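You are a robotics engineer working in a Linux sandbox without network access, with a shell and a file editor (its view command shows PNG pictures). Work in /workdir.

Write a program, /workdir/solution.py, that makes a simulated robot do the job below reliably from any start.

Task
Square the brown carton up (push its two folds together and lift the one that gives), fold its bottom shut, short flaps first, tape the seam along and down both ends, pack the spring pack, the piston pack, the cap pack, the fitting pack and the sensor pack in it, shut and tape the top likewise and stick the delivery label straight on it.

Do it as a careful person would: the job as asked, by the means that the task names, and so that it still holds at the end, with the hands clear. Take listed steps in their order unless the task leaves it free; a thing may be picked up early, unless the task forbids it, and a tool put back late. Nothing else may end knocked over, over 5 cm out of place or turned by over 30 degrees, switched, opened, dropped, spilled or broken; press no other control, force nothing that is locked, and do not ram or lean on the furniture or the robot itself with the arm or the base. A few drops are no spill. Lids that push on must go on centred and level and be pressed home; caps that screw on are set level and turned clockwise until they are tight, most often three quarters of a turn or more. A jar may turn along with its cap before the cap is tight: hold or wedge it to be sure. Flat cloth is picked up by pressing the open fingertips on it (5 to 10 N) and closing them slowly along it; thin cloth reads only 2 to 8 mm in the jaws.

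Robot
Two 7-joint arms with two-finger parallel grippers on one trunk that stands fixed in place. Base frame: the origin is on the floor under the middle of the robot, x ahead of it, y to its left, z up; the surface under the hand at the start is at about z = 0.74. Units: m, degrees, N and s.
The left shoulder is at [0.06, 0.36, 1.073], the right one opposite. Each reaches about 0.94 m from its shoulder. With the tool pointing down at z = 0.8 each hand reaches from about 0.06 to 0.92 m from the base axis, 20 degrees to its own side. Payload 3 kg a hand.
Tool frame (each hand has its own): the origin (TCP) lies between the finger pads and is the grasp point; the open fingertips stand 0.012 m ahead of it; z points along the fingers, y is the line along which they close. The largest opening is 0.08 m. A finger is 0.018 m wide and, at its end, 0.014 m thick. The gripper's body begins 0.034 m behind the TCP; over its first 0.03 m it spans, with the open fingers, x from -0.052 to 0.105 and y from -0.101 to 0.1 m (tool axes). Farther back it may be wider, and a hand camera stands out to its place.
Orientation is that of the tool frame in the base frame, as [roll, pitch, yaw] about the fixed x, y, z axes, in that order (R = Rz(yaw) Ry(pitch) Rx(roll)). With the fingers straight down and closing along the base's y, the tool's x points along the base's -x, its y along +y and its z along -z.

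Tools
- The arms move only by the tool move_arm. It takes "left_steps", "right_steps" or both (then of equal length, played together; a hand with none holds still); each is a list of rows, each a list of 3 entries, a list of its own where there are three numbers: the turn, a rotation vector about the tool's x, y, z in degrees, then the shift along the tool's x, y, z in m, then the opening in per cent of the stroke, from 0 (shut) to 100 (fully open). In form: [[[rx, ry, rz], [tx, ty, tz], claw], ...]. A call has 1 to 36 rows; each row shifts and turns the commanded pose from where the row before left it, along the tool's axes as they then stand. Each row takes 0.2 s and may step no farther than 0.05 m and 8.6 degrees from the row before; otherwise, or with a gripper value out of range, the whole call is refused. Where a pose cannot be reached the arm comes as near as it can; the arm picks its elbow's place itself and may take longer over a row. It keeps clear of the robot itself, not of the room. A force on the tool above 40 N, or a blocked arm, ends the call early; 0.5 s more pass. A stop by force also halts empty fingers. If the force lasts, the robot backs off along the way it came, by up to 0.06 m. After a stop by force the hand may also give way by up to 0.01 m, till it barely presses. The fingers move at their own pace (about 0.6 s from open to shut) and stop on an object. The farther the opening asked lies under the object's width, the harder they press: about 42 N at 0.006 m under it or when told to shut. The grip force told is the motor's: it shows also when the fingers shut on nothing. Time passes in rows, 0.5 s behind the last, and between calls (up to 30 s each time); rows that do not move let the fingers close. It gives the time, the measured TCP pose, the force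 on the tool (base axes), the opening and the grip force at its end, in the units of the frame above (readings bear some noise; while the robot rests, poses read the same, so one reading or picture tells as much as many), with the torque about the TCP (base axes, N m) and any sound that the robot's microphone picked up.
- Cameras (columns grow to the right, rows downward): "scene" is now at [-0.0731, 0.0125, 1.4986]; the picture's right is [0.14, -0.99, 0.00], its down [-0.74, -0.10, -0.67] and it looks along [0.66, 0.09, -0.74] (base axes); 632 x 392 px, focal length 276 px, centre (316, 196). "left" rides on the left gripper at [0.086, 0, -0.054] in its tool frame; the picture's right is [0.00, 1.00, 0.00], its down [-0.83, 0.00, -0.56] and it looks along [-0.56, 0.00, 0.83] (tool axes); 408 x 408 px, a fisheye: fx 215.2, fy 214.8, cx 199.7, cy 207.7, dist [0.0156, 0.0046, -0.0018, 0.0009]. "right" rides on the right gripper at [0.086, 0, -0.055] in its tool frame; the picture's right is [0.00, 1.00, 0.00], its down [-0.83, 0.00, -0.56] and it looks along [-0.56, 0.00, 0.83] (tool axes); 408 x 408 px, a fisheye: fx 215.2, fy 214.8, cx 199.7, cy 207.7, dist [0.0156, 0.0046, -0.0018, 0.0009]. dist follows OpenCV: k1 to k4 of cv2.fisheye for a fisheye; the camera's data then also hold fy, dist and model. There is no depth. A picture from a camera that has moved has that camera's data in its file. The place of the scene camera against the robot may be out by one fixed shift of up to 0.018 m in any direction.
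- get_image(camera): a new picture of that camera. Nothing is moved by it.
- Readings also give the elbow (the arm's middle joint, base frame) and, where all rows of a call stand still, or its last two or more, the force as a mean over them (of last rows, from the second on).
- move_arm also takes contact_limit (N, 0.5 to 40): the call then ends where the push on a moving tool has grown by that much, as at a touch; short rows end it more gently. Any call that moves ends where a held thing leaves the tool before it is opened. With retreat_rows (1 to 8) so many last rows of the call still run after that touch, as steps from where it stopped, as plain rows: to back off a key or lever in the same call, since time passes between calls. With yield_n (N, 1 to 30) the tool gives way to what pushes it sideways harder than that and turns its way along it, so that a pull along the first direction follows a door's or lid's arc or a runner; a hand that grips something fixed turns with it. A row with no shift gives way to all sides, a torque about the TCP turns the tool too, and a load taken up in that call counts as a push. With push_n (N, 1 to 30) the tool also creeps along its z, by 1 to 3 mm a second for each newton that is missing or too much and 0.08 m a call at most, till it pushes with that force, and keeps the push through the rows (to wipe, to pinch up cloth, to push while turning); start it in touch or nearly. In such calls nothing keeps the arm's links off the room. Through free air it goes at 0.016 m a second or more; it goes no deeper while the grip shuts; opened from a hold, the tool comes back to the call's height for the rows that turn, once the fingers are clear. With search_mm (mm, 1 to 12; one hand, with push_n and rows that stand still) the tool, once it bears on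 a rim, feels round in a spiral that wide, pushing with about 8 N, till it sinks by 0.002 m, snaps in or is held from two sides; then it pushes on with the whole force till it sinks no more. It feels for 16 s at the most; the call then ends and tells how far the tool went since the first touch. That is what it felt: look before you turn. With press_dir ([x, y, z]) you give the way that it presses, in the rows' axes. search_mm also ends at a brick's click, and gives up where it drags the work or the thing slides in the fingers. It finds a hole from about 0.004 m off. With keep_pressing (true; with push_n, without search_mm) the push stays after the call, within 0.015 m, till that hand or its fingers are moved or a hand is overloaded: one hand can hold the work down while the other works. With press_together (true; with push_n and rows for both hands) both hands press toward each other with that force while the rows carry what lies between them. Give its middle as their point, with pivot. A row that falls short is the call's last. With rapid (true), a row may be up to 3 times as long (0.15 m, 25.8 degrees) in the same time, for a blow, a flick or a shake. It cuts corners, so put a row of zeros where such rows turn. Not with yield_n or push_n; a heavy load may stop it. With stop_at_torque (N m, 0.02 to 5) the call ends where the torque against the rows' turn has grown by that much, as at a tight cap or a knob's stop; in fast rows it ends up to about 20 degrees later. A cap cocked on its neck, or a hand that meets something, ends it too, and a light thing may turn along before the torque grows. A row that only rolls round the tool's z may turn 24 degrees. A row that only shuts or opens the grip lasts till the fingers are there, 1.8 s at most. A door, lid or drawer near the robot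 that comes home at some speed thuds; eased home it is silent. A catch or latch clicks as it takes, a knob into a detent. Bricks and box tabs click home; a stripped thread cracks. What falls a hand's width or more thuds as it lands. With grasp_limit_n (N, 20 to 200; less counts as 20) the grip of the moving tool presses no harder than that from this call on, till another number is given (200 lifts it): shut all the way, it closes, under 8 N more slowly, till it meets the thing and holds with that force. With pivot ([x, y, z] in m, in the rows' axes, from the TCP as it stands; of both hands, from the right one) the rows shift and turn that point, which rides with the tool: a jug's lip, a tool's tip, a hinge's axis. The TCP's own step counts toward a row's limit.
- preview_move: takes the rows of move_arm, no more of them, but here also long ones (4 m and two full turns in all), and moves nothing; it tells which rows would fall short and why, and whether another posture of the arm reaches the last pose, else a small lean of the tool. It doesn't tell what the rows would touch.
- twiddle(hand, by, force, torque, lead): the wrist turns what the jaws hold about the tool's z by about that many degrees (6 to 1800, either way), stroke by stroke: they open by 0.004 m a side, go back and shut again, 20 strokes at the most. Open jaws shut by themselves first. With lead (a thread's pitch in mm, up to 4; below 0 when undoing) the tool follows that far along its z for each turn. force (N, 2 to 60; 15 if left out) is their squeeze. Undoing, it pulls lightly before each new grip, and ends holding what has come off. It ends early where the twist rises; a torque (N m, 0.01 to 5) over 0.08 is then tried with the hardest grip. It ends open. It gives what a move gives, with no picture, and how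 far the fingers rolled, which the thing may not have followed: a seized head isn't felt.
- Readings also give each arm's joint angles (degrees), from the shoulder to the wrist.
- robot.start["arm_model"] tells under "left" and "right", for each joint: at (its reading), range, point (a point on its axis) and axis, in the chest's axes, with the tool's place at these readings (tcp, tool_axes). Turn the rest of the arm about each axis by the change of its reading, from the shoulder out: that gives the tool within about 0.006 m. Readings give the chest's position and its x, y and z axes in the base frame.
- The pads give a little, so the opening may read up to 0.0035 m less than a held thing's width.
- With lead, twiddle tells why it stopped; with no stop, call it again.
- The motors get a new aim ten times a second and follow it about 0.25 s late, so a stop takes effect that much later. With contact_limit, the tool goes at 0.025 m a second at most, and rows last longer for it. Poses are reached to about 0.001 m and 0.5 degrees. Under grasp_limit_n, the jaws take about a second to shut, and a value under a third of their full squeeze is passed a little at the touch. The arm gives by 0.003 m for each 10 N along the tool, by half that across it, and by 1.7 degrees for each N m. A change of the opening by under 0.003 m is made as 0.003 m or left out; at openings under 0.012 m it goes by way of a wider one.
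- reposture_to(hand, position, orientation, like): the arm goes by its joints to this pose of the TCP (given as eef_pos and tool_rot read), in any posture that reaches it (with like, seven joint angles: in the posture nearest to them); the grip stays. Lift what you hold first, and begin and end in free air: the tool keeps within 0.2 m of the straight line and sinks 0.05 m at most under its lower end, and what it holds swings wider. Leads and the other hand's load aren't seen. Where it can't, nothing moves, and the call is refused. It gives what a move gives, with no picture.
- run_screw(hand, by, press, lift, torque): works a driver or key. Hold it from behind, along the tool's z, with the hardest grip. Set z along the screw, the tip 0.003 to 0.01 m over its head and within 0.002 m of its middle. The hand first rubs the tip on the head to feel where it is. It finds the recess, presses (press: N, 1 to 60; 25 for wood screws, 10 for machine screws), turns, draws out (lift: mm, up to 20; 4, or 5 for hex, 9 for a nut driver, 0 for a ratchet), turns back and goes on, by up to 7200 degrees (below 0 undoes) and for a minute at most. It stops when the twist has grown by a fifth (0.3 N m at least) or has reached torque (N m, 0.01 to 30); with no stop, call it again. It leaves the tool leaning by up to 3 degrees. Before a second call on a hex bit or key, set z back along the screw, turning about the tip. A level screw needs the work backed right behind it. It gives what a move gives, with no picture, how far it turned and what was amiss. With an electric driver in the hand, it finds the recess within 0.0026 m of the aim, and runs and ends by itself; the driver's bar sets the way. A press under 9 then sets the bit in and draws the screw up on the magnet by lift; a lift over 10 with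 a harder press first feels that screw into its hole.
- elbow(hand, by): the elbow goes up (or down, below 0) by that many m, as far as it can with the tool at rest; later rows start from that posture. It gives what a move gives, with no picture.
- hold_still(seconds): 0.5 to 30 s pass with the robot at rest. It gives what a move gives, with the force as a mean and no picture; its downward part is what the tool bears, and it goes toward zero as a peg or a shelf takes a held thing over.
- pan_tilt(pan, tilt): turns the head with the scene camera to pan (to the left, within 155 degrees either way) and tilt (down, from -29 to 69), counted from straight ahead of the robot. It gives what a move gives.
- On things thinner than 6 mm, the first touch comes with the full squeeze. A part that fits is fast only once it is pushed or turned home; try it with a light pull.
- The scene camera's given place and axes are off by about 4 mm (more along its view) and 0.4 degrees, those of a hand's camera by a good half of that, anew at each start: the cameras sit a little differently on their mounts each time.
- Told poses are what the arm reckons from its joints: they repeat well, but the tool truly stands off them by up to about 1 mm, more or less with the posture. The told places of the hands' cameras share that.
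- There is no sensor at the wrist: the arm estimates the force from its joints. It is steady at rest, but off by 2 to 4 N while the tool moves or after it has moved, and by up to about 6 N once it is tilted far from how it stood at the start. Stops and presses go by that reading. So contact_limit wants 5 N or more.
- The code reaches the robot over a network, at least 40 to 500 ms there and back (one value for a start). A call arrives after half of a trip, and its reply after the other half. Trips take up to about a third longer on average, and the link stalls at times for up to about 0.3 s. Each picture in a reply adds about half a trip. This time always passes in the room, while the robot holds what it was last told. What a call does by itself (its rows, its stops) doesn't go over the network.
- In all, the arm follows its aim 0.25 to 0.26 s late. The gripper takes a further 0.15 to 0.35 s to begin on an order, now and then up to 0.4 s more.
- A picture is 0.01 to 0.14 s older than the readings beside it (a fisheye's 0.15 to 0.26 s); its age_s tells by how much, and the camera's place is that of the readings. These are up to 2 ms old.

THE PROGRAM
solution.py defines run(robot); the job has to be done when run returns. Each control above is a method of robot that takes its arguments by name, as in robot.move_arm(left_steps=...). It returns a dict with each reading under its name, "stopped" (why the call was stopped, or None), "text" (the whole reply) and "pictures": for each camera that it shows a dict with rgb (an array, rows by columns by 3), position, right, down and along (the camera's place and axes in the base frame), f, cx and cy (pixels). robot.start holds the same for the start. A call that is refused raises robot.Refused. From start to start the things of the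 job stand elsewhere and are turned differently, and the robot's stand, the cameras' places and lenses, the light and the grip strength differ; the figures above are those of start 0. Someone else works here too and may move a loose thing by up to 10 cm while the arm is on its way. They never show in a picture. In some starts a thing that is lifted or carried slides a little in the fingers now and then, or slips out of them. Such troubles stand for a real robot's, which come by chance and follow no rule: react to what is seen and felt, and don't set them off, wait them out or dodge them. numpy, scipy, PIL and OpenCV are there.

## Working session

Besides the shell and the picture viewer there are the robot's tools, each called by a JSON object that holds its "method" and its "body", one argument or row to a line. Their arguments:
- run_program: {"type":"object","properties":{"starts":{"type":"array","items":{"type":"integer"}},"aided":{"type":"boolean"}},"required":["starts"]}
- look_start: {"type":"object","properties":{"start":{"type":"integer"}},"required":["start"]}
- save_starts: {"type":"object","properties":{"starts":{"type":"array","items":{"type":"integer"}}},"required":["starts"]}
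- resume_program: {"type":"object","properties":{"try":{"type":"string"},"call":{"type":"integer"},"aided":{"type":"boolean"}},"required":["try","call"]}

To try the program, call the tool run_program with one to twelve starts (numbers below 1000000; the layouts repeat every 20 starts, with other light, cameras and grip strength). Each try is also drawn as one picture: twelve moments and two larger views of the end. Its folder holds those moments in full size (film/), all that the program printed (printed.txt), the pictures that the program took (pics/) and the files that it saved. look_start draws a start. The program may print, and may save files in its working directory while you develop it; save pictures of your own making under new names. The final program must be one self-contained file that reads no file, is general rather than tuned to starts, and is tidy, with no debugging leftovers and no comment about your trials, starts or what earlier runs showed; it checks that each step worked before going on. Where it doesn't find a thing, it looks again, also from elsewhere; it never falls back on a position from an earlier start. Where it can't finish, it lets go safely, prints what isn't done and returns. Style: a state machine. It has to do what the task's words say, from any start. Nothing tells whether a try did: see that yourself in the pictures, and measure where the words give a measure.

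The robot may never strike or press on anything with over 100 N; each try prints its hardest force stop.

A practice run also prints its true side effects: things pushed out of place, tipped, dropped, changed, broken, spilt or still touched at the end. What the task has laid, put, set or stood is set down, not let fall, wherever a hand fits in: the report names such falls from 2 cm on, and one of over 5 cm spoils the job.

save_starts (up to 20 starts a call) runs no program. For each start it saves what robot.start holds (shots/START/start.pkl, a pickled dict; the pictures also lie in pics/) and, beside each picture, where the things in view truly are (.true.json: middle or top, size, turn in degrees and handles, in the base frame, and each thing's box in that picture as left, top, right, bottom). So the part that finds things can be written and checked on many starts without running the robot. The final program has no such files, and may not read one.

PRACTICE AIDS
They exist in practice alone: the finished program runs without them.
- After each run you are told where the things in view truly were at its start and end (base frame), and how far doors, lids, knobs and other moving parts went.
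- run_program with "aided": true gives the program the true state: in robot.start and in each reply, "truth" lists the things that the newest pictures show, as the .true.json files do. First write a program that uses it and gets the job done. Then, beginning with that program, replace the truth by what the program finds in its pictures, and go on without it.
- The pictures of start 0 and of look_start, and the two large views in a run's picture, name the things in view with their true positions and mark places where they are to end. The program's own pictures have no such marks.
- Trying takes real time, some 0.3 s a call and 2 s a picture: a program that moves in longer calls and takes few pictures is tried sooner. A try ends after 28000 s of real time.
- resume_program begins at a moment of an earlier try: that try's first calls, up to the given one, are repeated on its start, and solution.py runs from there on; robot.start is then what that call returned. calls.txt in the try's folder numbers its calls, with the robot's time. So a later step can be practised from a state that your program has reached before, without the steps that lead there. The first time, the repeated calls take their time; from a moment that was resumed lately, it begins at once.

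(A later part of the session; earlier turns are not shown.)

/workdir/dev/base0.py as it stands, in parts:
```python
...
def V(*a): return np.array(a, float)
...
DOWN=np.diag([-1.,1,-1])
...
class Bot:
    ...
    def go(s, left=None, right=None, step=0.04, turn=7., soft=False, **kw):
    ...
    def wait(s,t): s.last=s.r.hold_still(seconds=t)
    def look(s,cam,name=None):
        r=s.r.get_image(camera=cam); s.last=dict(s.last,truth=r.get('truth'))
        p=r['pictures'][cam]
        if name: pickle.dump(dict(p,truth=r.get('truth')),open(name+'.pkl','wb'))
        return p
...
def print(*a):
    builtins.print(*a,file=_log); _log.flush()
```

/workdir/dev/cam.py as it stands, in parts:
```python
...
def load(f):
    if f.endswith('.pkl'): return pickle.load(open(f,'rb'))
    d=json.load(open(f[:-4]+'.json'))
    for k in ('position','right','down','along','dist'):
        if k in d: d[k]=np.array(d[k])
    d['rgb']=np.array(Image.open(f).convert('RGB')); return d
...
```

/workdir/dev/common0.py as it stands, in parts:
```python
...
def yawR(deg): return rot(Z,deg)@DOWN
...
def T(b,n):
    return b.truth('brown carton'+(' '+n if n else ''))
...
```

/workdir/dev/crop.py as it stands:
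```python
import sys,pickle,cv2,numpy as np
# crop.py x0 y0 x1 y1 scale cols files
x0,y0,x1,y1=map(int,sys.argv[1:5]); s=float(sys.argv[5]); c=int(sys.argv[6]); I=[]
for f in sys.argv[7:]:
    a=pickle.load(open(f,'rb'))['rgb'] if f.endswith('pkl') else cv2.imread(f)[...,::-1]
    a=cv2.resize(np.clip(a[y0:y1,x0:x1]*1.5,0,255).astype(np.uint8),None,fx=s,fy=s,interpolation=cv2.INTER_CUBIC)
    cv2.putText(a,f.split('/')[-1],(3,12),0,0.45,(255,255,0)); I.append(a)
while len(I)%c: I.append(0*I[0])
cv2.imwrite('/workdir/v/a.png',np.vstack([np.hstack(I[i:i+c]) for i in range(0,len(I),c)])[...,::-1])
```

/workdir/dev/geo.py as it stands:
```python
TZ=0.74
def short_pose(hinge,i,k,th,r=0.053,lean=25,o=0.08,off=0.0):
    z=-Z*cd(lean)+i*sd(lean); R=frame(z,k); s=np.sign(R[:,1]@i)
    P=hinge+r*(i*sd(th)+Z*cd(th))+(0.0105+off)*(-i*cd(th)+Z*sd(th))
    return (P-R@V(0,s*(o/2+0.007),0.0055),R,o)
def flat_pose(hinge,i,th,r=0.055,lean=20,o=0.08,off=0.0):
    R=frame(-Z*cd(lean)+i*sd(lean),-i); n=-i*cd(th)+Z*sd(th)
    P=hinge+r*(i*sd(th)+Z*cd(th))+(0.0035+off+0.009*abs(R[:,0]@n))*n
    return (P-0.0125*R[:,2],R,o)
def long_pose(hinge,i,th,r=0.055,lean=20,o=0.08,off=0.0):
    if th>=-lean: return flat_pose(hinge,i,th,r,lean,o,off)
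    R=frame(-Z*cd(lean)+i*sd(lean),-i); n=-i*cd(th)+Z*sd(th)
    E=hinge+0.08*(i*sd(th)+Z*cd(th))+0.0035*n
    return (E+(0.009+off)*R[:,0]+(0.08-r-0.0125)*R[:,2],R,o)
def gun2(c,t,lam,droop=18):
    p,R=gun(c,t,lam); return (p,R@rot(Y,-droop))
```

View /workdir/v/a.png

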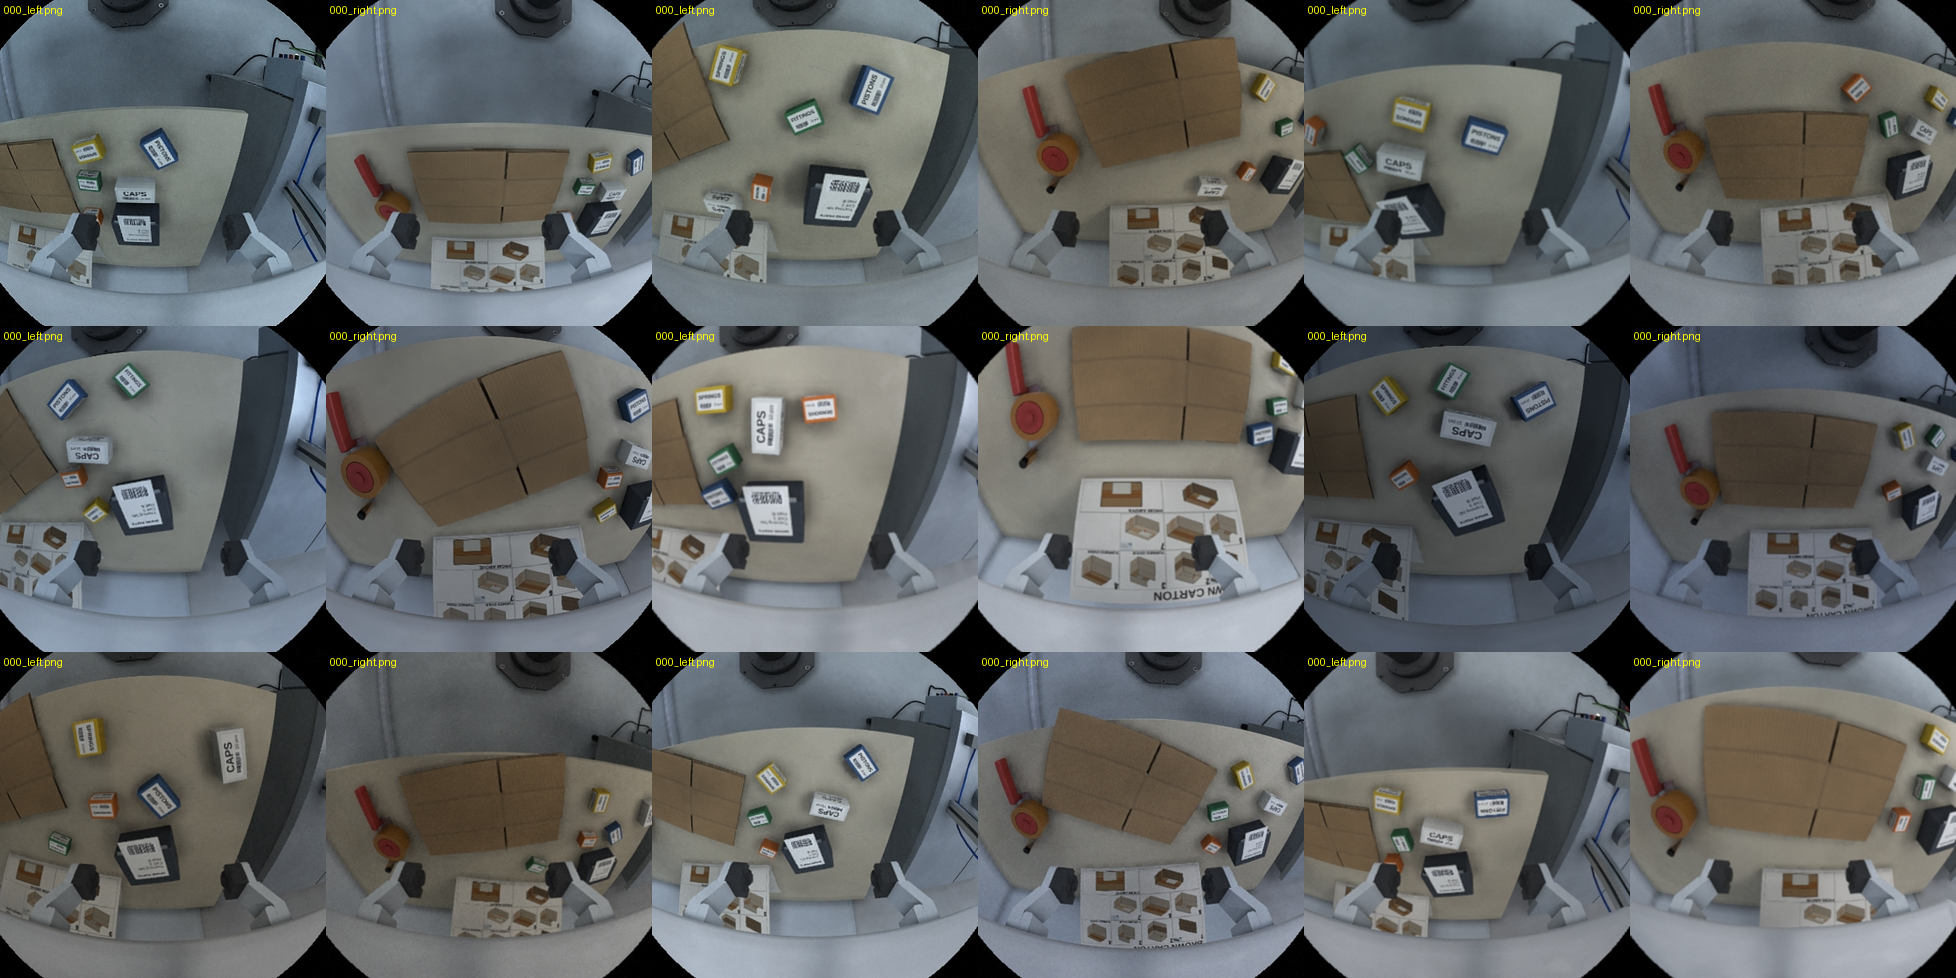

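```bash
cd /workdir; cat > dev/ex22.py <<'E'
def main(robot):
    b=Bot(robot); builtins.print(time.time())
    b.go(left=(V(0.57,0.12,1.10),DOWN),right=(V(0.57,-0.28,1.10),DOWN)); b.look('left','a_l'); b.look('right','a_r')
    b.go(left=(V(0.62,0.25,1.0),yawR(-60),0.04),right=(V(0.62,-0.42,1.0),yawR(60),0.04)); b.wait(0.5); b.look('left','b_l'); b.look('right','b_r')
    b.go(left=(V(0.65,0.05,0.95),yawR(20),0.0),right=(V(0.62,-0.52,0.92),yawR(5),0.0)); b.wait(0.5); b.look('left','c_l'); b.look('right','c_r')
    builtins.print(time.time())
E
cat dev/base0.py dev/common0.py dev/geo.py dev/ex22.py > solution.py
```

```text
(no output)
```

{"method": "run_program", "body": {
  "starts": [25,28,30,32,34,41],
  "aided": true
}}

```text
start 25: the program ran to its end; ended at 12 s after 11 calls; force stops 0; side effects: none; picture: runs/052_start25/film.png
truly, at the start (base frame, m): brown carton middle [0.488, -0.217, 0.742], turned -75.0 degrees; spring pack middle [0.439, -0.04, 0.756], turned 156.0 degrees; brown carton inside top [0.445, -0.228, 0.823], turned -75.0 degrees; piston pack middle [0.486, 0.193, 0.755], turned 164.0 degrees; cap pack middle [0.749, -0.131, 0.761], turned -96.0 degrees; fitting pack middle [0.537, 0.084, 0.755], turned 114.0 degrees; sensor pack middle [0.696, -0.014, 0.758], turned 164.0 degrees; delivery label middle [0.674, 0.148, 0.815], turned -98.0 degrees; brown carton back top flap middle [0.617, -0.348, 0.751], turned to 0.0 degrees (shut 90.0, open 0.0); brown carton back wall middle [0.529, -0.372, 0.751], turned to 178.0 degrees (shut 90.0, open 0.0); brown carton front top flap middle [0.576, -0.194, 0.742], turned to 0.0 degrees (shut 90.0, open 0.0); brown carton left top flap middle [0.562, -0.156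, 0.748], turned to 0.0 degrees (shut 90.0, open 0.0); brown carton back bottom flap middle [0.44, -0.395, 0.751], turned to 0.0 degrees (shut 90.0, open 0.0); brown carton left wall middle [0.478, -0.178, 0.748], turned to 2.0 degrees (shut 90.0, open 0.0); label feeder middle [0.7, 0.145, 0.777], turned -98.0 degrees; brown carton front bottom flap middle [0.4, -0.24, 0.742], turned to 0.0 degrees (shut 90.0, open 0.0)
truly, at the end (base frame, m): brown carton middle [0.488, -0.217, 0.742], turned -75.0 degrees; spring pack middle [0.439, -0.04, 0.756], turned 156.0 degrees; brown carton inside top [0.445, -0.228, 0.823], turned -75.0 degrees; piston pack middle [0.486, 0.193, 0.755], turned 164.0 degrees; cap pack middle [0.749, -0.131, 0.761], turned -96.0 degrees; fitting pack middle [0.537, 0.084, 0.755], turned 114.0 degrees; sensor pack middle [0.696, -0.014, 0.758], turned 164.0 degrees; delivery label middle [0.674, 0.148, 0.815], turned -98.0 degrees; red tape gun middle [0.593, -0.578, 0.769], turned 5.0 degrees; label feeder middle [0.7, 0.145, 0.777], turned -98.0 degrees; brown carton right wall middle [0.539, -0.411, 0.745], turned to 2.0 degrees (shut 90.0, open 0.0); brown carton back top flap middle [0.617, -0.348, 0.751], turned to 0.0 degrees (shut 90.0, open 0.0); brown carton back wall middle [0.529, -0.372, 0.751], turned to 178.0 degrees (shut 90.0, open 0.0); brown carton right bottom flap middle [0.454, -0.433, 0.745], turned to -0.0 degrees (shut 90.0, open 0.0); brown carton back bottom flap middle [0.44, -0.395, 0.751], turned to 0.0 degrees (shut 90.0, open 0.0); brown carton left top flap middle [0.562, -0.156, 0.748], turned to 0.0 degrees (shut 90.0, open 0.0)
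truly, parts that move: brown carton back top flap turns from 90 (shut) to 0 (open) degrees: 0 at the start, 0 to 0 on the way, 0 at the end; brown carton back wall turns from 90 (shut) to 0 (open) degrees: 178 at the start, 178 to 178 on the way, 178 at the end; brown carton front top flap turns from 90 (shut) to 0 (open) degrees: 0 at the start, 0 to 0 on the way, 0 at the end; brown carton left top flap turns from 90 (shut) to 0 (open) degrees: 0 at the start, 0 to 0 on the way, 0 at the end; brown carton back bottom flap turns from 90 (shut) to 0 (open) degrees: 0 at the start, 0 to 0 on the way, 0 at the end; brown carton left wall turns from 90 (shut) to 0 (open) degrees: 2 at the start, 2 to 2 on the way, 2 at the end; brown carton front bottom flap turns from 90 (shut) to 0 (open) degrees: 0 at the start, 0 to 0 on the way, 0 at the end; brown carton right wall turns from 90 (shut) to 0 (open) degrees: 2 at the start, 2 to 2 on the way, 2 at the end
1798289717.275462
1798289735.8682787

start 28: the program ran to its end; ended at 10 s after 11 calls; force stops 0; side effects: none; picture: runs/052_start28/film.png
truly, at the start (base frame, m): brown carton middle [0.774, -0.212, 0.742], turned -89.0 degrees; spring pack middle [0.567, 0.096, 0.756], turned -109.0 degrees; brown carton inside top [0.729, -0.213, 0.823], turned -89.0 degrees; piston pack middle [0.612, 0.22, 0.755], turned 73.0 degrees; cap pack middle [0.66, 0.062, 0.761], turned 75.0 degrees; fitting pack middle [0.658, -0.043, 0.755], turned -154.0 degrees; sensor pack middle [0.579, -0.147, 0.758], turned 139.0 degrees; delivery label middle [0.77, 0.056, 0.815], turned -74.0 degrees; label feeder middle [0.795, 0.063, 0.777], turned -74.0 degrees; brown carton front bottom flap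 middle [0.683, -0.214, 0.742], turned to 0.0 degrees (shut 90.0, open 0.0); brown carton left bottom flap middle [0.686, -0.173, 0.748], turned to 0.0 degrees (shut 90.0, open 0.0); brown carton back bottom flap middle [0.685, -0.374, 0.751], turned to 0.0 degrees (shut 90.0, open 0.0); brown carton left wall middle [0.773, -0.172, 0.748], turned to 2.0 degrees (shut 90.0, open 0.0); brown carton back wall middle [0.776, -0.372, 0.751], turned to 178.0 degrees (shut 90.0, open 0.0)
truly, at the end (base frame, m): brown carton middle [0.774, -0.212, 0.742], turned -89.0 degrees; spring pack middle [0.567, 0.096, 0.756], turned -109.0 degrees; brown carton inside top [0.729, -0.213, 0.823], turned -89.0 degrees; piston pack middle [0.612, 0.22, 0.755], turned 73.0 degrees; cap pack middle [0.66, 0.062, 0.761], turned 75.0 degrees; fitting pack middle [0.658, -0.043, 0.755], turned -154.0 degrees; sensor pack middle [0.579, -0.147, 0.758], turned 139.0 degrees; delivery label middle [0.77, 0.056, 0.815], turned -74.0 degrees; red tape gun middle [0.693, -0.578, 0.769], turned 5.0 degrees; label feeder middle [0.795, 0.063, 0.777], turned -74.0 degrees; brown carton back bottom flap middle [0.685, -0.374, 0.751], turned to 0.0 degrees (shut 90.0, open 0.0); brown carton back wall middle [0.776, -0.372, 0.751], turned to 178.0 degrees (shut 90.0, open 0.0); brown carton left bottom flap middle [0.686, -0.173, 0.748], turned to 0.0 degrees (shut 90.0, open 0.0); brown carton left wall middle [0.773, -0.172, 0.748], turned to 2.0 degrees (shut 90.0, open 0.0); brown carton back top flap middle [0.868, -0.371, 0.751], turned to 0.0 degrees (shut 90.0, open 0.0); brown carton front bottom flap middle [0.683, -0.214, 0.742], turned to 0.0 degrees (shut 90.0, open 0.0)
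truly, parts that move: brown carton front bottom flap turns from 90 (shut) to 0 (open) degrees: 0 at the start, 0 to 0 on the way, 0 at the end; brown carton left bottom flap turns from 90 (shut) to 0 (open) degrees: 0 at the start, 0 to 0 on the way, 0 at the end; brown carton back bottom flap turns from 90 (shut) to 0 (open) degrees: 0 at the start, 0 to 0 on the way, 0 at the end; brown carton left wall turns from 90 (shut) to 0 (open) degrees: 2 at the start, 2 to 2 on the way, 2 at the end; brown carton back wall turns from 90 (shut) to 0 (open) degrees: 178 at the start, 178 to 178 on the way, 178 at the end; brown carton back top flap turns from 90 (shut) to 0 (open) degrees: 0 at the start, 0 to 0 on the way, 0 at the end; brown carton front top flap turns from 90 (shut) to 0 (open) degrees: 0 at the start, 0 to 0 on the way, 0 at the end; brown carton left top flap turns from 90 (shut) to 0 (open) degrees: 0 at the start, 0 to 0 on the way, 0 at the end
1798289744.1005692
1798289760.6881661

start 30: the program ran to its end; ended at 11 s after 11 calls; force stops 0; side effects: none; picture: runs/052_start30/film.png
truly, at the start (base frame, m): brown carton middle [0.571, -0.123, 0.742], turned -66.0 degrees; spring pack middle [0.753, 0.127, 0.756], turned 128.0 degrees; brown carton inside top [0.53, -0.141, 0.823], turned -66.0 degrees; piston pack middle [0.471, 0.111, 0.755], turned 127.0 degrees; cap pack middle [0.582, 0.149, 0.761], turned -96.0 degrees; fitting pack middle [0.451, 0.245, 0.755], turned 39.0 degrees; sensor pack middle [0.648, 0.093, 0.758], turned -84.0 degrees; delivery label middle [0.691, 0.252, 0.815], turned -78.0 degrees; label feeder middle [0.716, 0.258, 0.777], turned -78.0 degrees; brown carton back wall middle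 [0.636, -0.269, 0.751], turned to 178.0 degrees (shut 90.0, open 0.0); brown carton left wall middle [0.554, -0.086, 0.748], turned to 2.0 degrees (shut 90.0, open 0.0); brown carton front top flap middle [0.654, -0.085, 0.742], turned to 0.0 degrees (shut 90.0, open 0.0); brown carton back top flap middle [0.719, -0.231, 0.751], turned to 0.0 degrees (shut 90.0, open 0.0); brown carton left top flap middle [0.634, -0.05, 0.748], turned to 0.0 degrees (shut 90.0, open 0.0); brown carton front bottom flap middle [0.487, -0.16, 0.742], turned to 0.0 degrees (shut 90.0, open 0.0); brown carton back bottom flap middle [0.552, -0.306, 0.751], turned to 0.0 degrees (shut 90.0, open 0.0)
truly, at the end (base frame, m): brown carton middle [0.571, -0.123, 0.742], turned -66.0 degrees; spring pack middle [0.753, 0.127, 0.756], turned 128.0 degrees; brown carton inside top [0.53, -0.141, 0.823], turned -66.0 degrees; piston pack middle [0.471, 0.111, 0.755], turned 127.0 degrees; cap pack middle [0.582, 0.149, 0.761], turned -96.0 degrees; fitting pack middle [0.451, 0.245, 0.755], turned 39.0 degrees; sensor pack middle [0.648, 0.093, 0.758], turned -84.0 degrees; delivery label middle [0.691, 0.252, 0.815], turned -78.0 degrees; red tape gun middle [0.594, -0.478, 0.769], turned 5.0 degrees; brown carton left top flap middle [0.634, -0.05, 0.748], turned to 0.0 degrees (shut 90.0, open 0.0); brown carton front top flap middle [0.654, -0.085, 0.742], turned to 0.0 degrees (shut 90.0, open 0.0); brown carton right bottom flap middle [0.572, -0.341, 0.745], turned to -0.0 degrees (shut 90.0, open 0.0); brown carton left wall middle [0.554, -0.086, 0.748], turned to 2.0 degrees (shut 90.0, open 0.0); label feeder middle [0.716, 0.258, 0.777], turned -78.0 degrees; brown carton back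 bottom flap middle [0.552, -0.306, 0.751], turned to 0.0 degrees (shut 90.0, open 0.0); brown carton back wall middle [0.636, -0.269, 0.751], turned to 178.0 degrees (shut 90.0, open 0.0)
truly, parts that move: brown carton back wall turns from 90 (shut) to 0 (open) degrees: 178 at the start, 178 to 178 on the way, 178 at the end; brown carton left wall turns from 90 (shut) to 0 (open) degrees: 2 at the start, 2 to 2 on the way, 2 at the end; brown carton front top flap turns from 90 (shut) to 0 (open) degrees: 0 at the start, 0 to 0 on the way, 0 at the end; brown carton back top flap turns from 90 (shut) to 0 (open) degrees: 0 at the start, 0 to 0 on the way, 0 at the end; brown carton left top flap turns from 90 (shut) to 0 (open) degrees: 0 at the start, 0 to 0 on the way, 0 at the end; brown carton front bottom flap turns from 90 (shut) to 0 (open) degrees: 0 at the start, 0 to 0 on the way, 0 at the end; brown carton back bottom flap turns from 90 (shut) to 0 (open) degrees: 0 at the start, 0 to 0 on the way, 0 at the end; brown carton left bottom flap turns from 90 (shut) to 0 (open) degrees: 0 at the start, 0 to 0 on the way, 0 at the end
1798289717.2685378
1798289735.3983617

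start 32: the program ran to its end; ended at 13 s after 11 calls; force stops 0; side effects: none; picture: runs/052_start32/film.png
truly, at the start (base frame, m): brown carton middle [0.525, -0.09, 0.742], turned -90.0 degrees; spring pack middle [0.416, 0.124, 0.756], turned 85.0 degrees; brown carton inside top [0.48, -0.09, 0.823], turned -90.0 degrees; piston pack middle [0.615, 0.084, 0.755], turned 110.0 degrees; cap pack middle [0.471, 0.22, 0.761], turned 173.0 degrees; fitting pack middle [0.533, 0.123, 0.755], turned 111.0 degrees; sensor pack middle [0.446, 0.303, 0.758], turned -83.0 degrees; delivery label middle [0.615, 0.215, 0.815], turned -90.0 degrees; brown carton back top flap middle [0.616, -0.25, 0.751], turned to 0.0 degrees (shut 90.0, open 0.0); brown carton back wall middle [0.525, -0.25, 0.751], turned to 178.0 degrees (shut 90.0, open 0.0); brown carton front top flap middle [0.616, -0.09, 0.742], turned to 0.0 degrees (shut 90.0, open 0.0); brown carton left top flap middle [0.612, -0.05, 0.748], turned to 0.0 degrees (shut 90.0, open 0.0); label feeder middle [0.641, 0.215, 0.777], turned -90.0 degrees; brown carton left wall middle [0.525, -0.05, 0.748], turned to 2.0 degrees (shut 90.0, open 0.0); brown carton back bottom flap middle [0.434, -0.25, 0.751], turned to 0.0 degrees (shut 90.0, open 0.0); carton leaflet middle [0.859, -0.17, 0.873], turned -90.0 degrees
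truly, at the end (base frame, m): spring pack middle [0.416, 0.124, 0.756], turned 85.0 degrees; brown carton inside top [0.48, -0.09, 0.823], turned -90.0 degrees; piston pack middle [0.615, 0.084, 0.755], turned 110.0 degrees; cap pack middle [0.471, 0.22, 0.761], turned 173.0 degrees; fitting pack middle [0.533, 0.123, 0.755], turned 111.0 degrees; sensor pack middle [0.446, 0.303, 0.758], turned -83.0 degrees; delivery label middle [0.615, 0.215, 0.815], turned -90.0 degrees; red tape gun middle [0.544, -0.478, 0.769], turned 5.0 degrees; brown carton left top flap middle [0.612, -0.05, 0.748], turned to 0.0 degrees (shut 90.0, open 0.0); label feeder middle [0.641, 0.215, 0.777], turned -90.0 degrees; brown carton front top flap middle [0.616, -0.09, 0.742], turned to 0.0 degrees (shut 90.0, open 0.0); brown carton left wall middle [0.525, -0.05, 0.748], turned to 2.0 degrees (shut 90.0, open 0.0); brown carton right top flap middle [0.612, -0.29, 0.745], turned to -0.0 degrees (shut 90.0, open 0.0); brown carton right wall middle [0.525, -0.29, 0.745], turned to 2.0 degrees (shut 90.0, open 0.0); brown carton left bottom flap middle [0.438, -0.05, 0.748], turned to 0.0 degrees (shut 90.0, open 0.0); brown carton back top flap middle [0.616, -0.25, 0.751], turned to 0.0 degrees (shut 90.0, open 0.0)
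truly, parts that move: brown carton back top flap turns from 90 (shut) to 0 (open) degrees: 0 at the start, 0 to 0 on the way, 0 at the end; brown carton back wall turns from 90 (shut) to 0 (open) degrees: 178 at the start, 178 to 178 on the way, 178 at the end; brown carton front top flap turns from 90 (shut) to 0 (open) degrees: 0 at the start, 0 to 0 on the way, 0 at the end; brown carton left top flap turns from 90 (shut) to 0 (open) degrees: 0 at the start, 0 to 0 on the way, 0 at the end; brown carton left wall turns from 90 (shut) to 0 (open) degrees: 2 at the start, 2 to 2 on the way, 2 at the end; brown carton back bottom flap turns from 90 (shut) to 0 (open) degrees: 0 at the start, 0 to 0 on the way, 0 at the end; brown carton right top flap turns from 90 (shut) to 0 (open) degrees: -0 at the start, -0 to -0 on the way, -0 at the end; brown carton right wall turns from 90 (shut) to 0 (open) degrees: 2 at the start, 2 to 2 on the way, 2 at the end
1798289718.5797763
1798289740.0401688

start 34: the program ran to its end; ended at 13 s after 11 calls; force stops 0; side effects: none; picture: runs/052_start34/film.png
truly, at the start (base frame, m): brown carton middle [0.581, -0.228, 0.742], turned -94.0 degrees; spring pack middle [0.476, -0.022, 0.756], turned 32.0 degrees; brown carton inside top [0.537, -0.225, 0.823], turned -94.0 degrees; piston pack middle [0.487, 0.242, 0.755], turned -56.0 degrees; cap pack middle [0.542, 0.122, 0.761], turned -102.0 degrees; fitting pack middle [0.46, 0.095, 0.755], turned 150.0 degrees; sensor pack middle [0.643, -0.012, 0.758], turned 119.0 degrees; delivery label middle [0.672, 0.116, 0.815], turned -66.0 degrees; brown carton left bottom flap middle [0.497, -0.182, 0.748], turned to 0.0 degrees (shut 90.0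, open 0.0); brown carton front bottom flap middle [0.49, -0.222, 0.742], turned to 0.0 degrees (shut 90.0, open 0.0); brown carton left wall middle [0.584, -0.188, 0.748], turned to 2.0 degrees (shut 90.0, open 0.0); brown carton back bottom flap middle [0.48, -0.382, 0.751], turned to 0.0 degrees (shut 90.0, open 0.0); label feeder middle [0.696, 0.126, 0.777], turned -66.0 degrees; brown carton back wall middle [0.571, -0.388, 0.751], turned to 178.0 degrees (shut 90.0, open 0.0); brown carton left top flap middle [0.671, -0.194, 0.748], turned to 0.0 degrees (shut 90.0, open 0.0); brown carton front top flap middle [0.672, -0.234, 0.742], turned to 0.0 degrees (shut 90.0, open 0.0)
truly, at the end (base frame, m): brown carton middle [0.581, -0.228, 0.742], turned -94.0 degrees; spring pack middle [0.476, -0.022, 0.756], turned 32.0 degrees; brown carton inside top [0.537, -0.225, 0.823], turned -94.0 degrees; piston pack middle [0.487, 0.242, 0.755], turned -56.0 degrees; cap pack middle [0.542, 0.122, 0.761], turned -102.0 degrees; fitting pack middle [0.46, 0.095, 0.755], turned 150.0 degrees; sensor pack middle [0.643, -0.012, 0.758], turned 119.0 degrees; delivery label middle [0.672, 0.116, 0.815], turned -66.0 degrees; red tape gun middle [0.593, -0.578, 0.769], turned 5.0 degrees; label feeder middle [0.696, 0.126, 0.777], turned -66.0 degrees; brown carton back top flap middle [0.662, -0.394, 0.751], turned to 0.0 degrees (shut 90.0, open 0.0); brown carton back wall middle [0.571, -0.388, 0.751], turned to 178.0 degrees (shut 90.0, open 0.0); brown carton right bottom flap middle [0.481, -0.422, 0.745], turned to -0.0 degrees (shut 90.0, open 0.0); brown carton back bottom flap middle [0.48, -0.382, 0.751], turned to 0.0 degrees (shut 90.0, open 0.0); brown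 carton left top flap middle [0.671, -0.194, 0.748], turned to 0.0 degrees (shut 90.0, open 0.0); brown carton left wall middle [0.584, -0.188, 0.748], turned to 2.0 degrees (shut 90.0, open 0.0)
truly, parts that move: brown carton left bottom flap turns from 90 (shut) to 0 (open) degrees: 0 at the start, 0 to 0 on the way, 0 at the end; brown carton front bottom flap turns from 90 (shut) to 0 (open) degrees: 0 at the start, 0 to 0 on the way, 0 at the end; brown carton left wall turns from 90 (shut) to 0 (open) degrees: 2 at the start, 2 to 2 on the way, 2 at the end; brown carton back bottom flap turns from 90 (shut) to 0 (open) degrees: 0 at the start, 0 to 0 on the way, 0 at the end; brown carton back wall turns from 90 (shut) to 0 (open) degrees: 178 at the start, 178 to 178 on the way, 178 at the end; brown carton left top flap turns from 90 (shut) to 0 (open) degrees: 0 at the start, 0 to 0 on the way, 0 at the end; brown carton front top flap turns from 90 (shut) to 0 (open) degrees: 0 at the start, 0 to 0 on the way, 0 at the end; brown carton back top flap turns from 90 (shut) to 0 (open) degrees: 0 at the start, 0 to 0 on the way, 0 at the end
1798289742.125124
1798289761.3797796

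start 41: the program ran to its end; ended at 12 s after 11 calls; force stops 0; side effects: none; picture: runs/052_start41/film.png
truly, at the start (base frame, m): brown carton middle [0.725, -0.19, 0.742], turned -90.0 degrees; spring pack middle [0.617, 0.024, 0.756], turned -76.0 degrees; brown carton inside top [0.68, -0.19, 0.823], turned -90.0 degrees; piston pack middle [0.62, 0.175, 0.755], turned 30.0 degrees; cap pack middle [0.726, 0.119, 0.761], turned 89.0 degrees; fitting pack middle [0.705, 0.005, 0.755], turned -95.0 degrees; sensor pack middle [0.84, -0.021, 0.758], turned -89.0 degrees; delivery label middle [0.815, 0.115, 0.815], turned -90.0 degrees; brown carton back bottom flap middle [0.634, -0.35, 0.751], turned to 0.0 degrees (shut 90.0, open 0.0); brown carton right bottom flap middle [0.638, -0.39, 0.745], turned to -0.0 degrees (shut 90.0, open 0.0); brown carton front bottom flap middle [0.634, -0.19, 0.742], turned to 0.0 degrees (shut 90.0, open 0.0); brown carton left bottom flap middle [0.638, -0.15, 0.748], turned to 0.0 degrees (shut 90.0, open 0.0); brown carton back wall middle [0.725, -0.35, 0.751], turned to 178.0 degrees (shut 90.0, open 0.0); brown carton left wall middle [0.725, -0.15, 0.748], turned to 2.0 degrees (shut 90.0, open 0.0); label feeder middle [0.841, 0.115, 0.777], turned -90.0 degrees; brown carton back top flap middle [0.816, -0.35, 0.751], turned to 0.0 degrees (shut 90.0, open 0.0)
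truly, at the end (base frame, m): brown carton middle [0.725, -0.19, 0.742], turned -90.0 degrees; spring pack middle [0.617, 0.024, 0.756], turned -76.0 degrees; brown carton inside top [0.68, -0.19, 0.823], turned -90.0 degrees; piston pack middle [0.62, 0.175, 0.755], turned 30.0 degrees; cap pack middle [0.726, 0.119, 0.761], turned 89.0 degrees; fitting pack middle [0.705, 0.005, 0.755], turned -95.0 degrees; sensor pack middle [0.84, -0.021, 0.758], turned -89.0 degrees; delivery label middle [0.815, 0.115, 0.815], turned -90.0 degrees; red tape gun middle [0.744, -0.578, 0.769], turned 5.0 degrees; brown carton right bottom flap middle [0.638, -0.39, 0.745], turned to -0.0 degrees (shut 90.0, open 0.0); brown carton back bottom flap middle [0.634, -0.35, 0.751], turned to 0.0 degrees (shut 90.0, open 0.0); brown carton back wall middle [0.725, -0.35, 0.751], turned to 178.0 degrees (shut 90.0, open 0.0); label feeder middle [0.841, 0.115, 0.777], turned -90.0 degrees; brown carton left bottom flap middle [0.638, -0.15, 0.748], turned to 0.0 degrees (shut 90.0, open 0.0); brown carton left wall middle [0.725, -0.15, 0.748], turned to 2.0 degrees (shut 90.0, open 0.0); brown carton back top flap middle [0.816, -0.35, 0.751], turned to 0.0 degrees (shut 90.0, open 0.0)
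truly, parts that move: brown carton back bottom flap turns from 90 (shut) to 0 (open) degrees: 0 at the start, 0 to 0 on the way, 0 at the end; brown carton right bottom flap turns from 90 (shut) to 0 (open) degrees: -0 at the start, -0 to -0 on the way, -0 at the end; brown carton front bottom flap turns from 90 (shut) to 0 (open) degrees: 0 at the start, 0 to 0 on the way, 0 at the end; brown carton left bottom flap turns from 90 (shut) to 0 (open) degrees: 0 at the start, 0 to 0 on the way, 0 at the end; brown carton back wall turns from 90 (shut) to 0 (open) degrees: 178 at the start, 178 to 178 on the way, 178 at the end; brown carton left wall turns from 90 (shut) to 0 (open) degrees: 2 at the start, 2 to 2 on the way, 2 at the end; brown carton back top flap turns from 90 (shut) to 0 (open) degrees: 0 at the start, 0 to 0 on the way, 0 at the end; brown carton front top flap turns from 90 (shut) to 0 (open) degrees: 0 at the start, 0 to 0 on the way, 0 at the end
1798289717.25806
1798289735.462587
```

```bash
cd /workdir; for d in $(./last 6); do cat $d/printed.txt $d/log.txt; done
```

```text
1798289717.275462
1798289735.8682787
real 18.593229293823242
1798289744.1005692
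1798289760.6881661
real 16.588064670562744
1798289717.2685378
1798289735.3983617
real 18.13015842437744
1798289718.5797763
1798289740.0401688
real 21.460954189300537
1798289742.125124
1798289761.3797796
real 19.255093336105347
1798289717.25806
1798289735.462587
real 18.204912900924683
```

```bash
cd /workdir; python3 dev/crop.py 40 230 370 400 2 3 runs/052_start{25,28,30}/a_l.pkl runs/052_start{25,28,30}/b_l.pkl runs/052_start{25,28,30}/c_l.pkl; python3 - <<'E'
import pickle,glob,numpy as np
from scipy.spatial.transform import Rotation as Rot
for k in range(0,20,3):
    s=pickle.load(open(f'/workdir/shots/{k}/start.pkl','rb'))
    for h in ('left','right'):
        p=s['pictures'][h]; R=Rot.from_euler('xyz',s[h+'_tool_rot'],degrees=True).as_matrix()
        print(k,h,np.round(R.T@(np.array(p['position'])-s[h+'_eef_pos']),4),np.round(R.T@p['along'],4),np.round(R.T@p['right'],4),p['f'],p['cx'],s[h+'_eef_pos'],s[h+'_tool_rot'])
    p=s['pictures']['scene']; print(p['position'],p['f'],s['head pan, tilt'], s['chest position'])
print(p.keys())
E
```

```text
0 left [ 0.0855 -0.0006 -0.0547] [-5.627e-01 -2.000e-04  8.266e-01] [-1.e-04  1.e+00  2.e-04] 215.2 199.7 [0.5232, 0.2654, 1.0587] [180.0, 0.0, 180.0]
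0 right [ 0.0855  0.0011 -0.0546] [-5.630e-01  3.000e-04  8.264e-01] [ 3.e-04  1.e+00 -1.e-04] 215.2 199.7 [0.5299, -0.1883, 1.0535] [180.0, 0.0, -180.0]
[-0.0731  0.0125  1.4986] 275.8 [7.8, 47.9] [-0.0, 0.0002, 1.0731]
3 left [ 0.0861  0.0008 -0.0546] [-0.5623  0.0009  0.8269] [2.3e-03 1.0e+00 5.0e-04] 215.2 199.7 [0.5569, 0.3025, 1.0631] [180.0, 0.0, -180.0]
3 right [ 0.0857 -0.0005 -0.0547] [-0.562   0.001   0.8271] [1.8e-03 1.0e+00 1.0e-04] 215.2 199.7 [0.6333, -0.2854, 1.0417] [180.0, 0.0, 180.0]
[-0.0673  0.0053  1.5066] 268.7 [3.1, 43.1] [-0.0001, 0.0, 1.0731]
6 left [ 0.0857  0.0007 -0.0545] [-5.618e-01  7.000e-04  8.272e-01] [ 9.e-04  1.e+00 -1.e-04] 215.2 199.7 [0.633, 0.2109, 1.0762] [-179.9, -0.1, -180.0]
6 right [ 0.0859 -0.0008 -0.0544] [-0.5614 -0.      0.8275] [2.e-04 1.e+00 0.e+00] 215.2 199.7 [0.4486, -0.3352, 1.0728] [180.0, -0.1, -180.0]
[-0.0683 -0.0055  1.505 ] 256.9 [-3.3, 44.0] [-0.0002, -0.0001, 1.073]
9 left [ 0.0844 -0.0001 -0.0546] [-0.5625  0.0027  0.8268] [ 0.002   1.     -0.0021] 215.2 199.7 [0.4893, 0.1718, 0.9968] [-180.0, 0.1, 179.6]
9 right [ 0.0867 -0.0003 -0.0544] [-0.5628  0.0027  0.8266] [ 0.0022  1.     -0.0017] 215.2 199.7 [0.4717, -0.2737, 1.0035] [-180.0, -0.1, 179.9]
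[-0.0683  0.0029  1.5048] 325.8 [1.7, 44.1] [0.0002, 0.0001, 1.0729]
12 left [ 0.0863  0.0006 -0.0545] [-5.629e-01  6.000e-04  8.264e-01] [-5.e-04  1.e+00 -1.e-03] 215.2 199.7 [0.4992, 0.2879, 0.9834] [-179.9, -0.1, -179.9]
12 right [ 0.0852 -0.0005 -0.0546] [-5.626e-01  2.000e-04  8.268e-01] [-1.e-04  1.e+00 -3.e-04] 215.2 199.7 [0.6274, -0.2365, 1.0744] [180.0, 0.0, 180.0]
[-0.0752  0.0091  1.4953] 288.5 [5.8, 50.1] [0.0, -0.0001, 1.0729]
15 left [ 0.085   0.0011 -0.0547] [-0.5631 -0.0023  0.8264] [-2.9e-03  1.0e+00  7.0e-04] 215.2 199.7 [0.6212, 0.2217, 1.001] [-180.0, 0.0, 180.0]
15 right [ 0.0864 -0.0003 -0.0542] [-0.5638 -0.0015  0.8259] [-2.6e-03  1.0e+00 -1.0e-04] 215.2 199.7 [0.5616, -0.2001, 1.0518] [-180.0, -0.1, -179.9]
[-0.0691 -0.0029  1.5035] 245.2 [-1.7, 45.0] [0.0001, 0.0001, 1.073]
18 left [ 0.0848  0.0002 -0.0549] [-0.5626  0.0009  0.8267] [ 1.2e-03  1.0e+00 -3.0e-04] 215.2 199.7 [0.4661, 0.2732, 1.0106] [-180.0, 0.0, 179.9]
18 right [ 0.0862 -0.0001 -0.0539] [-0.5626  0.0014  0.8267] [ 2.e-03  1.e+00 -2.e-04] 215.2 199.7 [0.6324, -0.1948, 0.9979] [180.0, 0.0, 179.9]
[-0.0713  0.0037  1.5002] 257.4 [2.3, 47.0] [0.0, -0.0, 1.0732]
dict_keys(['position', 'right', 'down', 'along', 'f', 'cx', 'cy', 'age_s', 'rgb'])
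```

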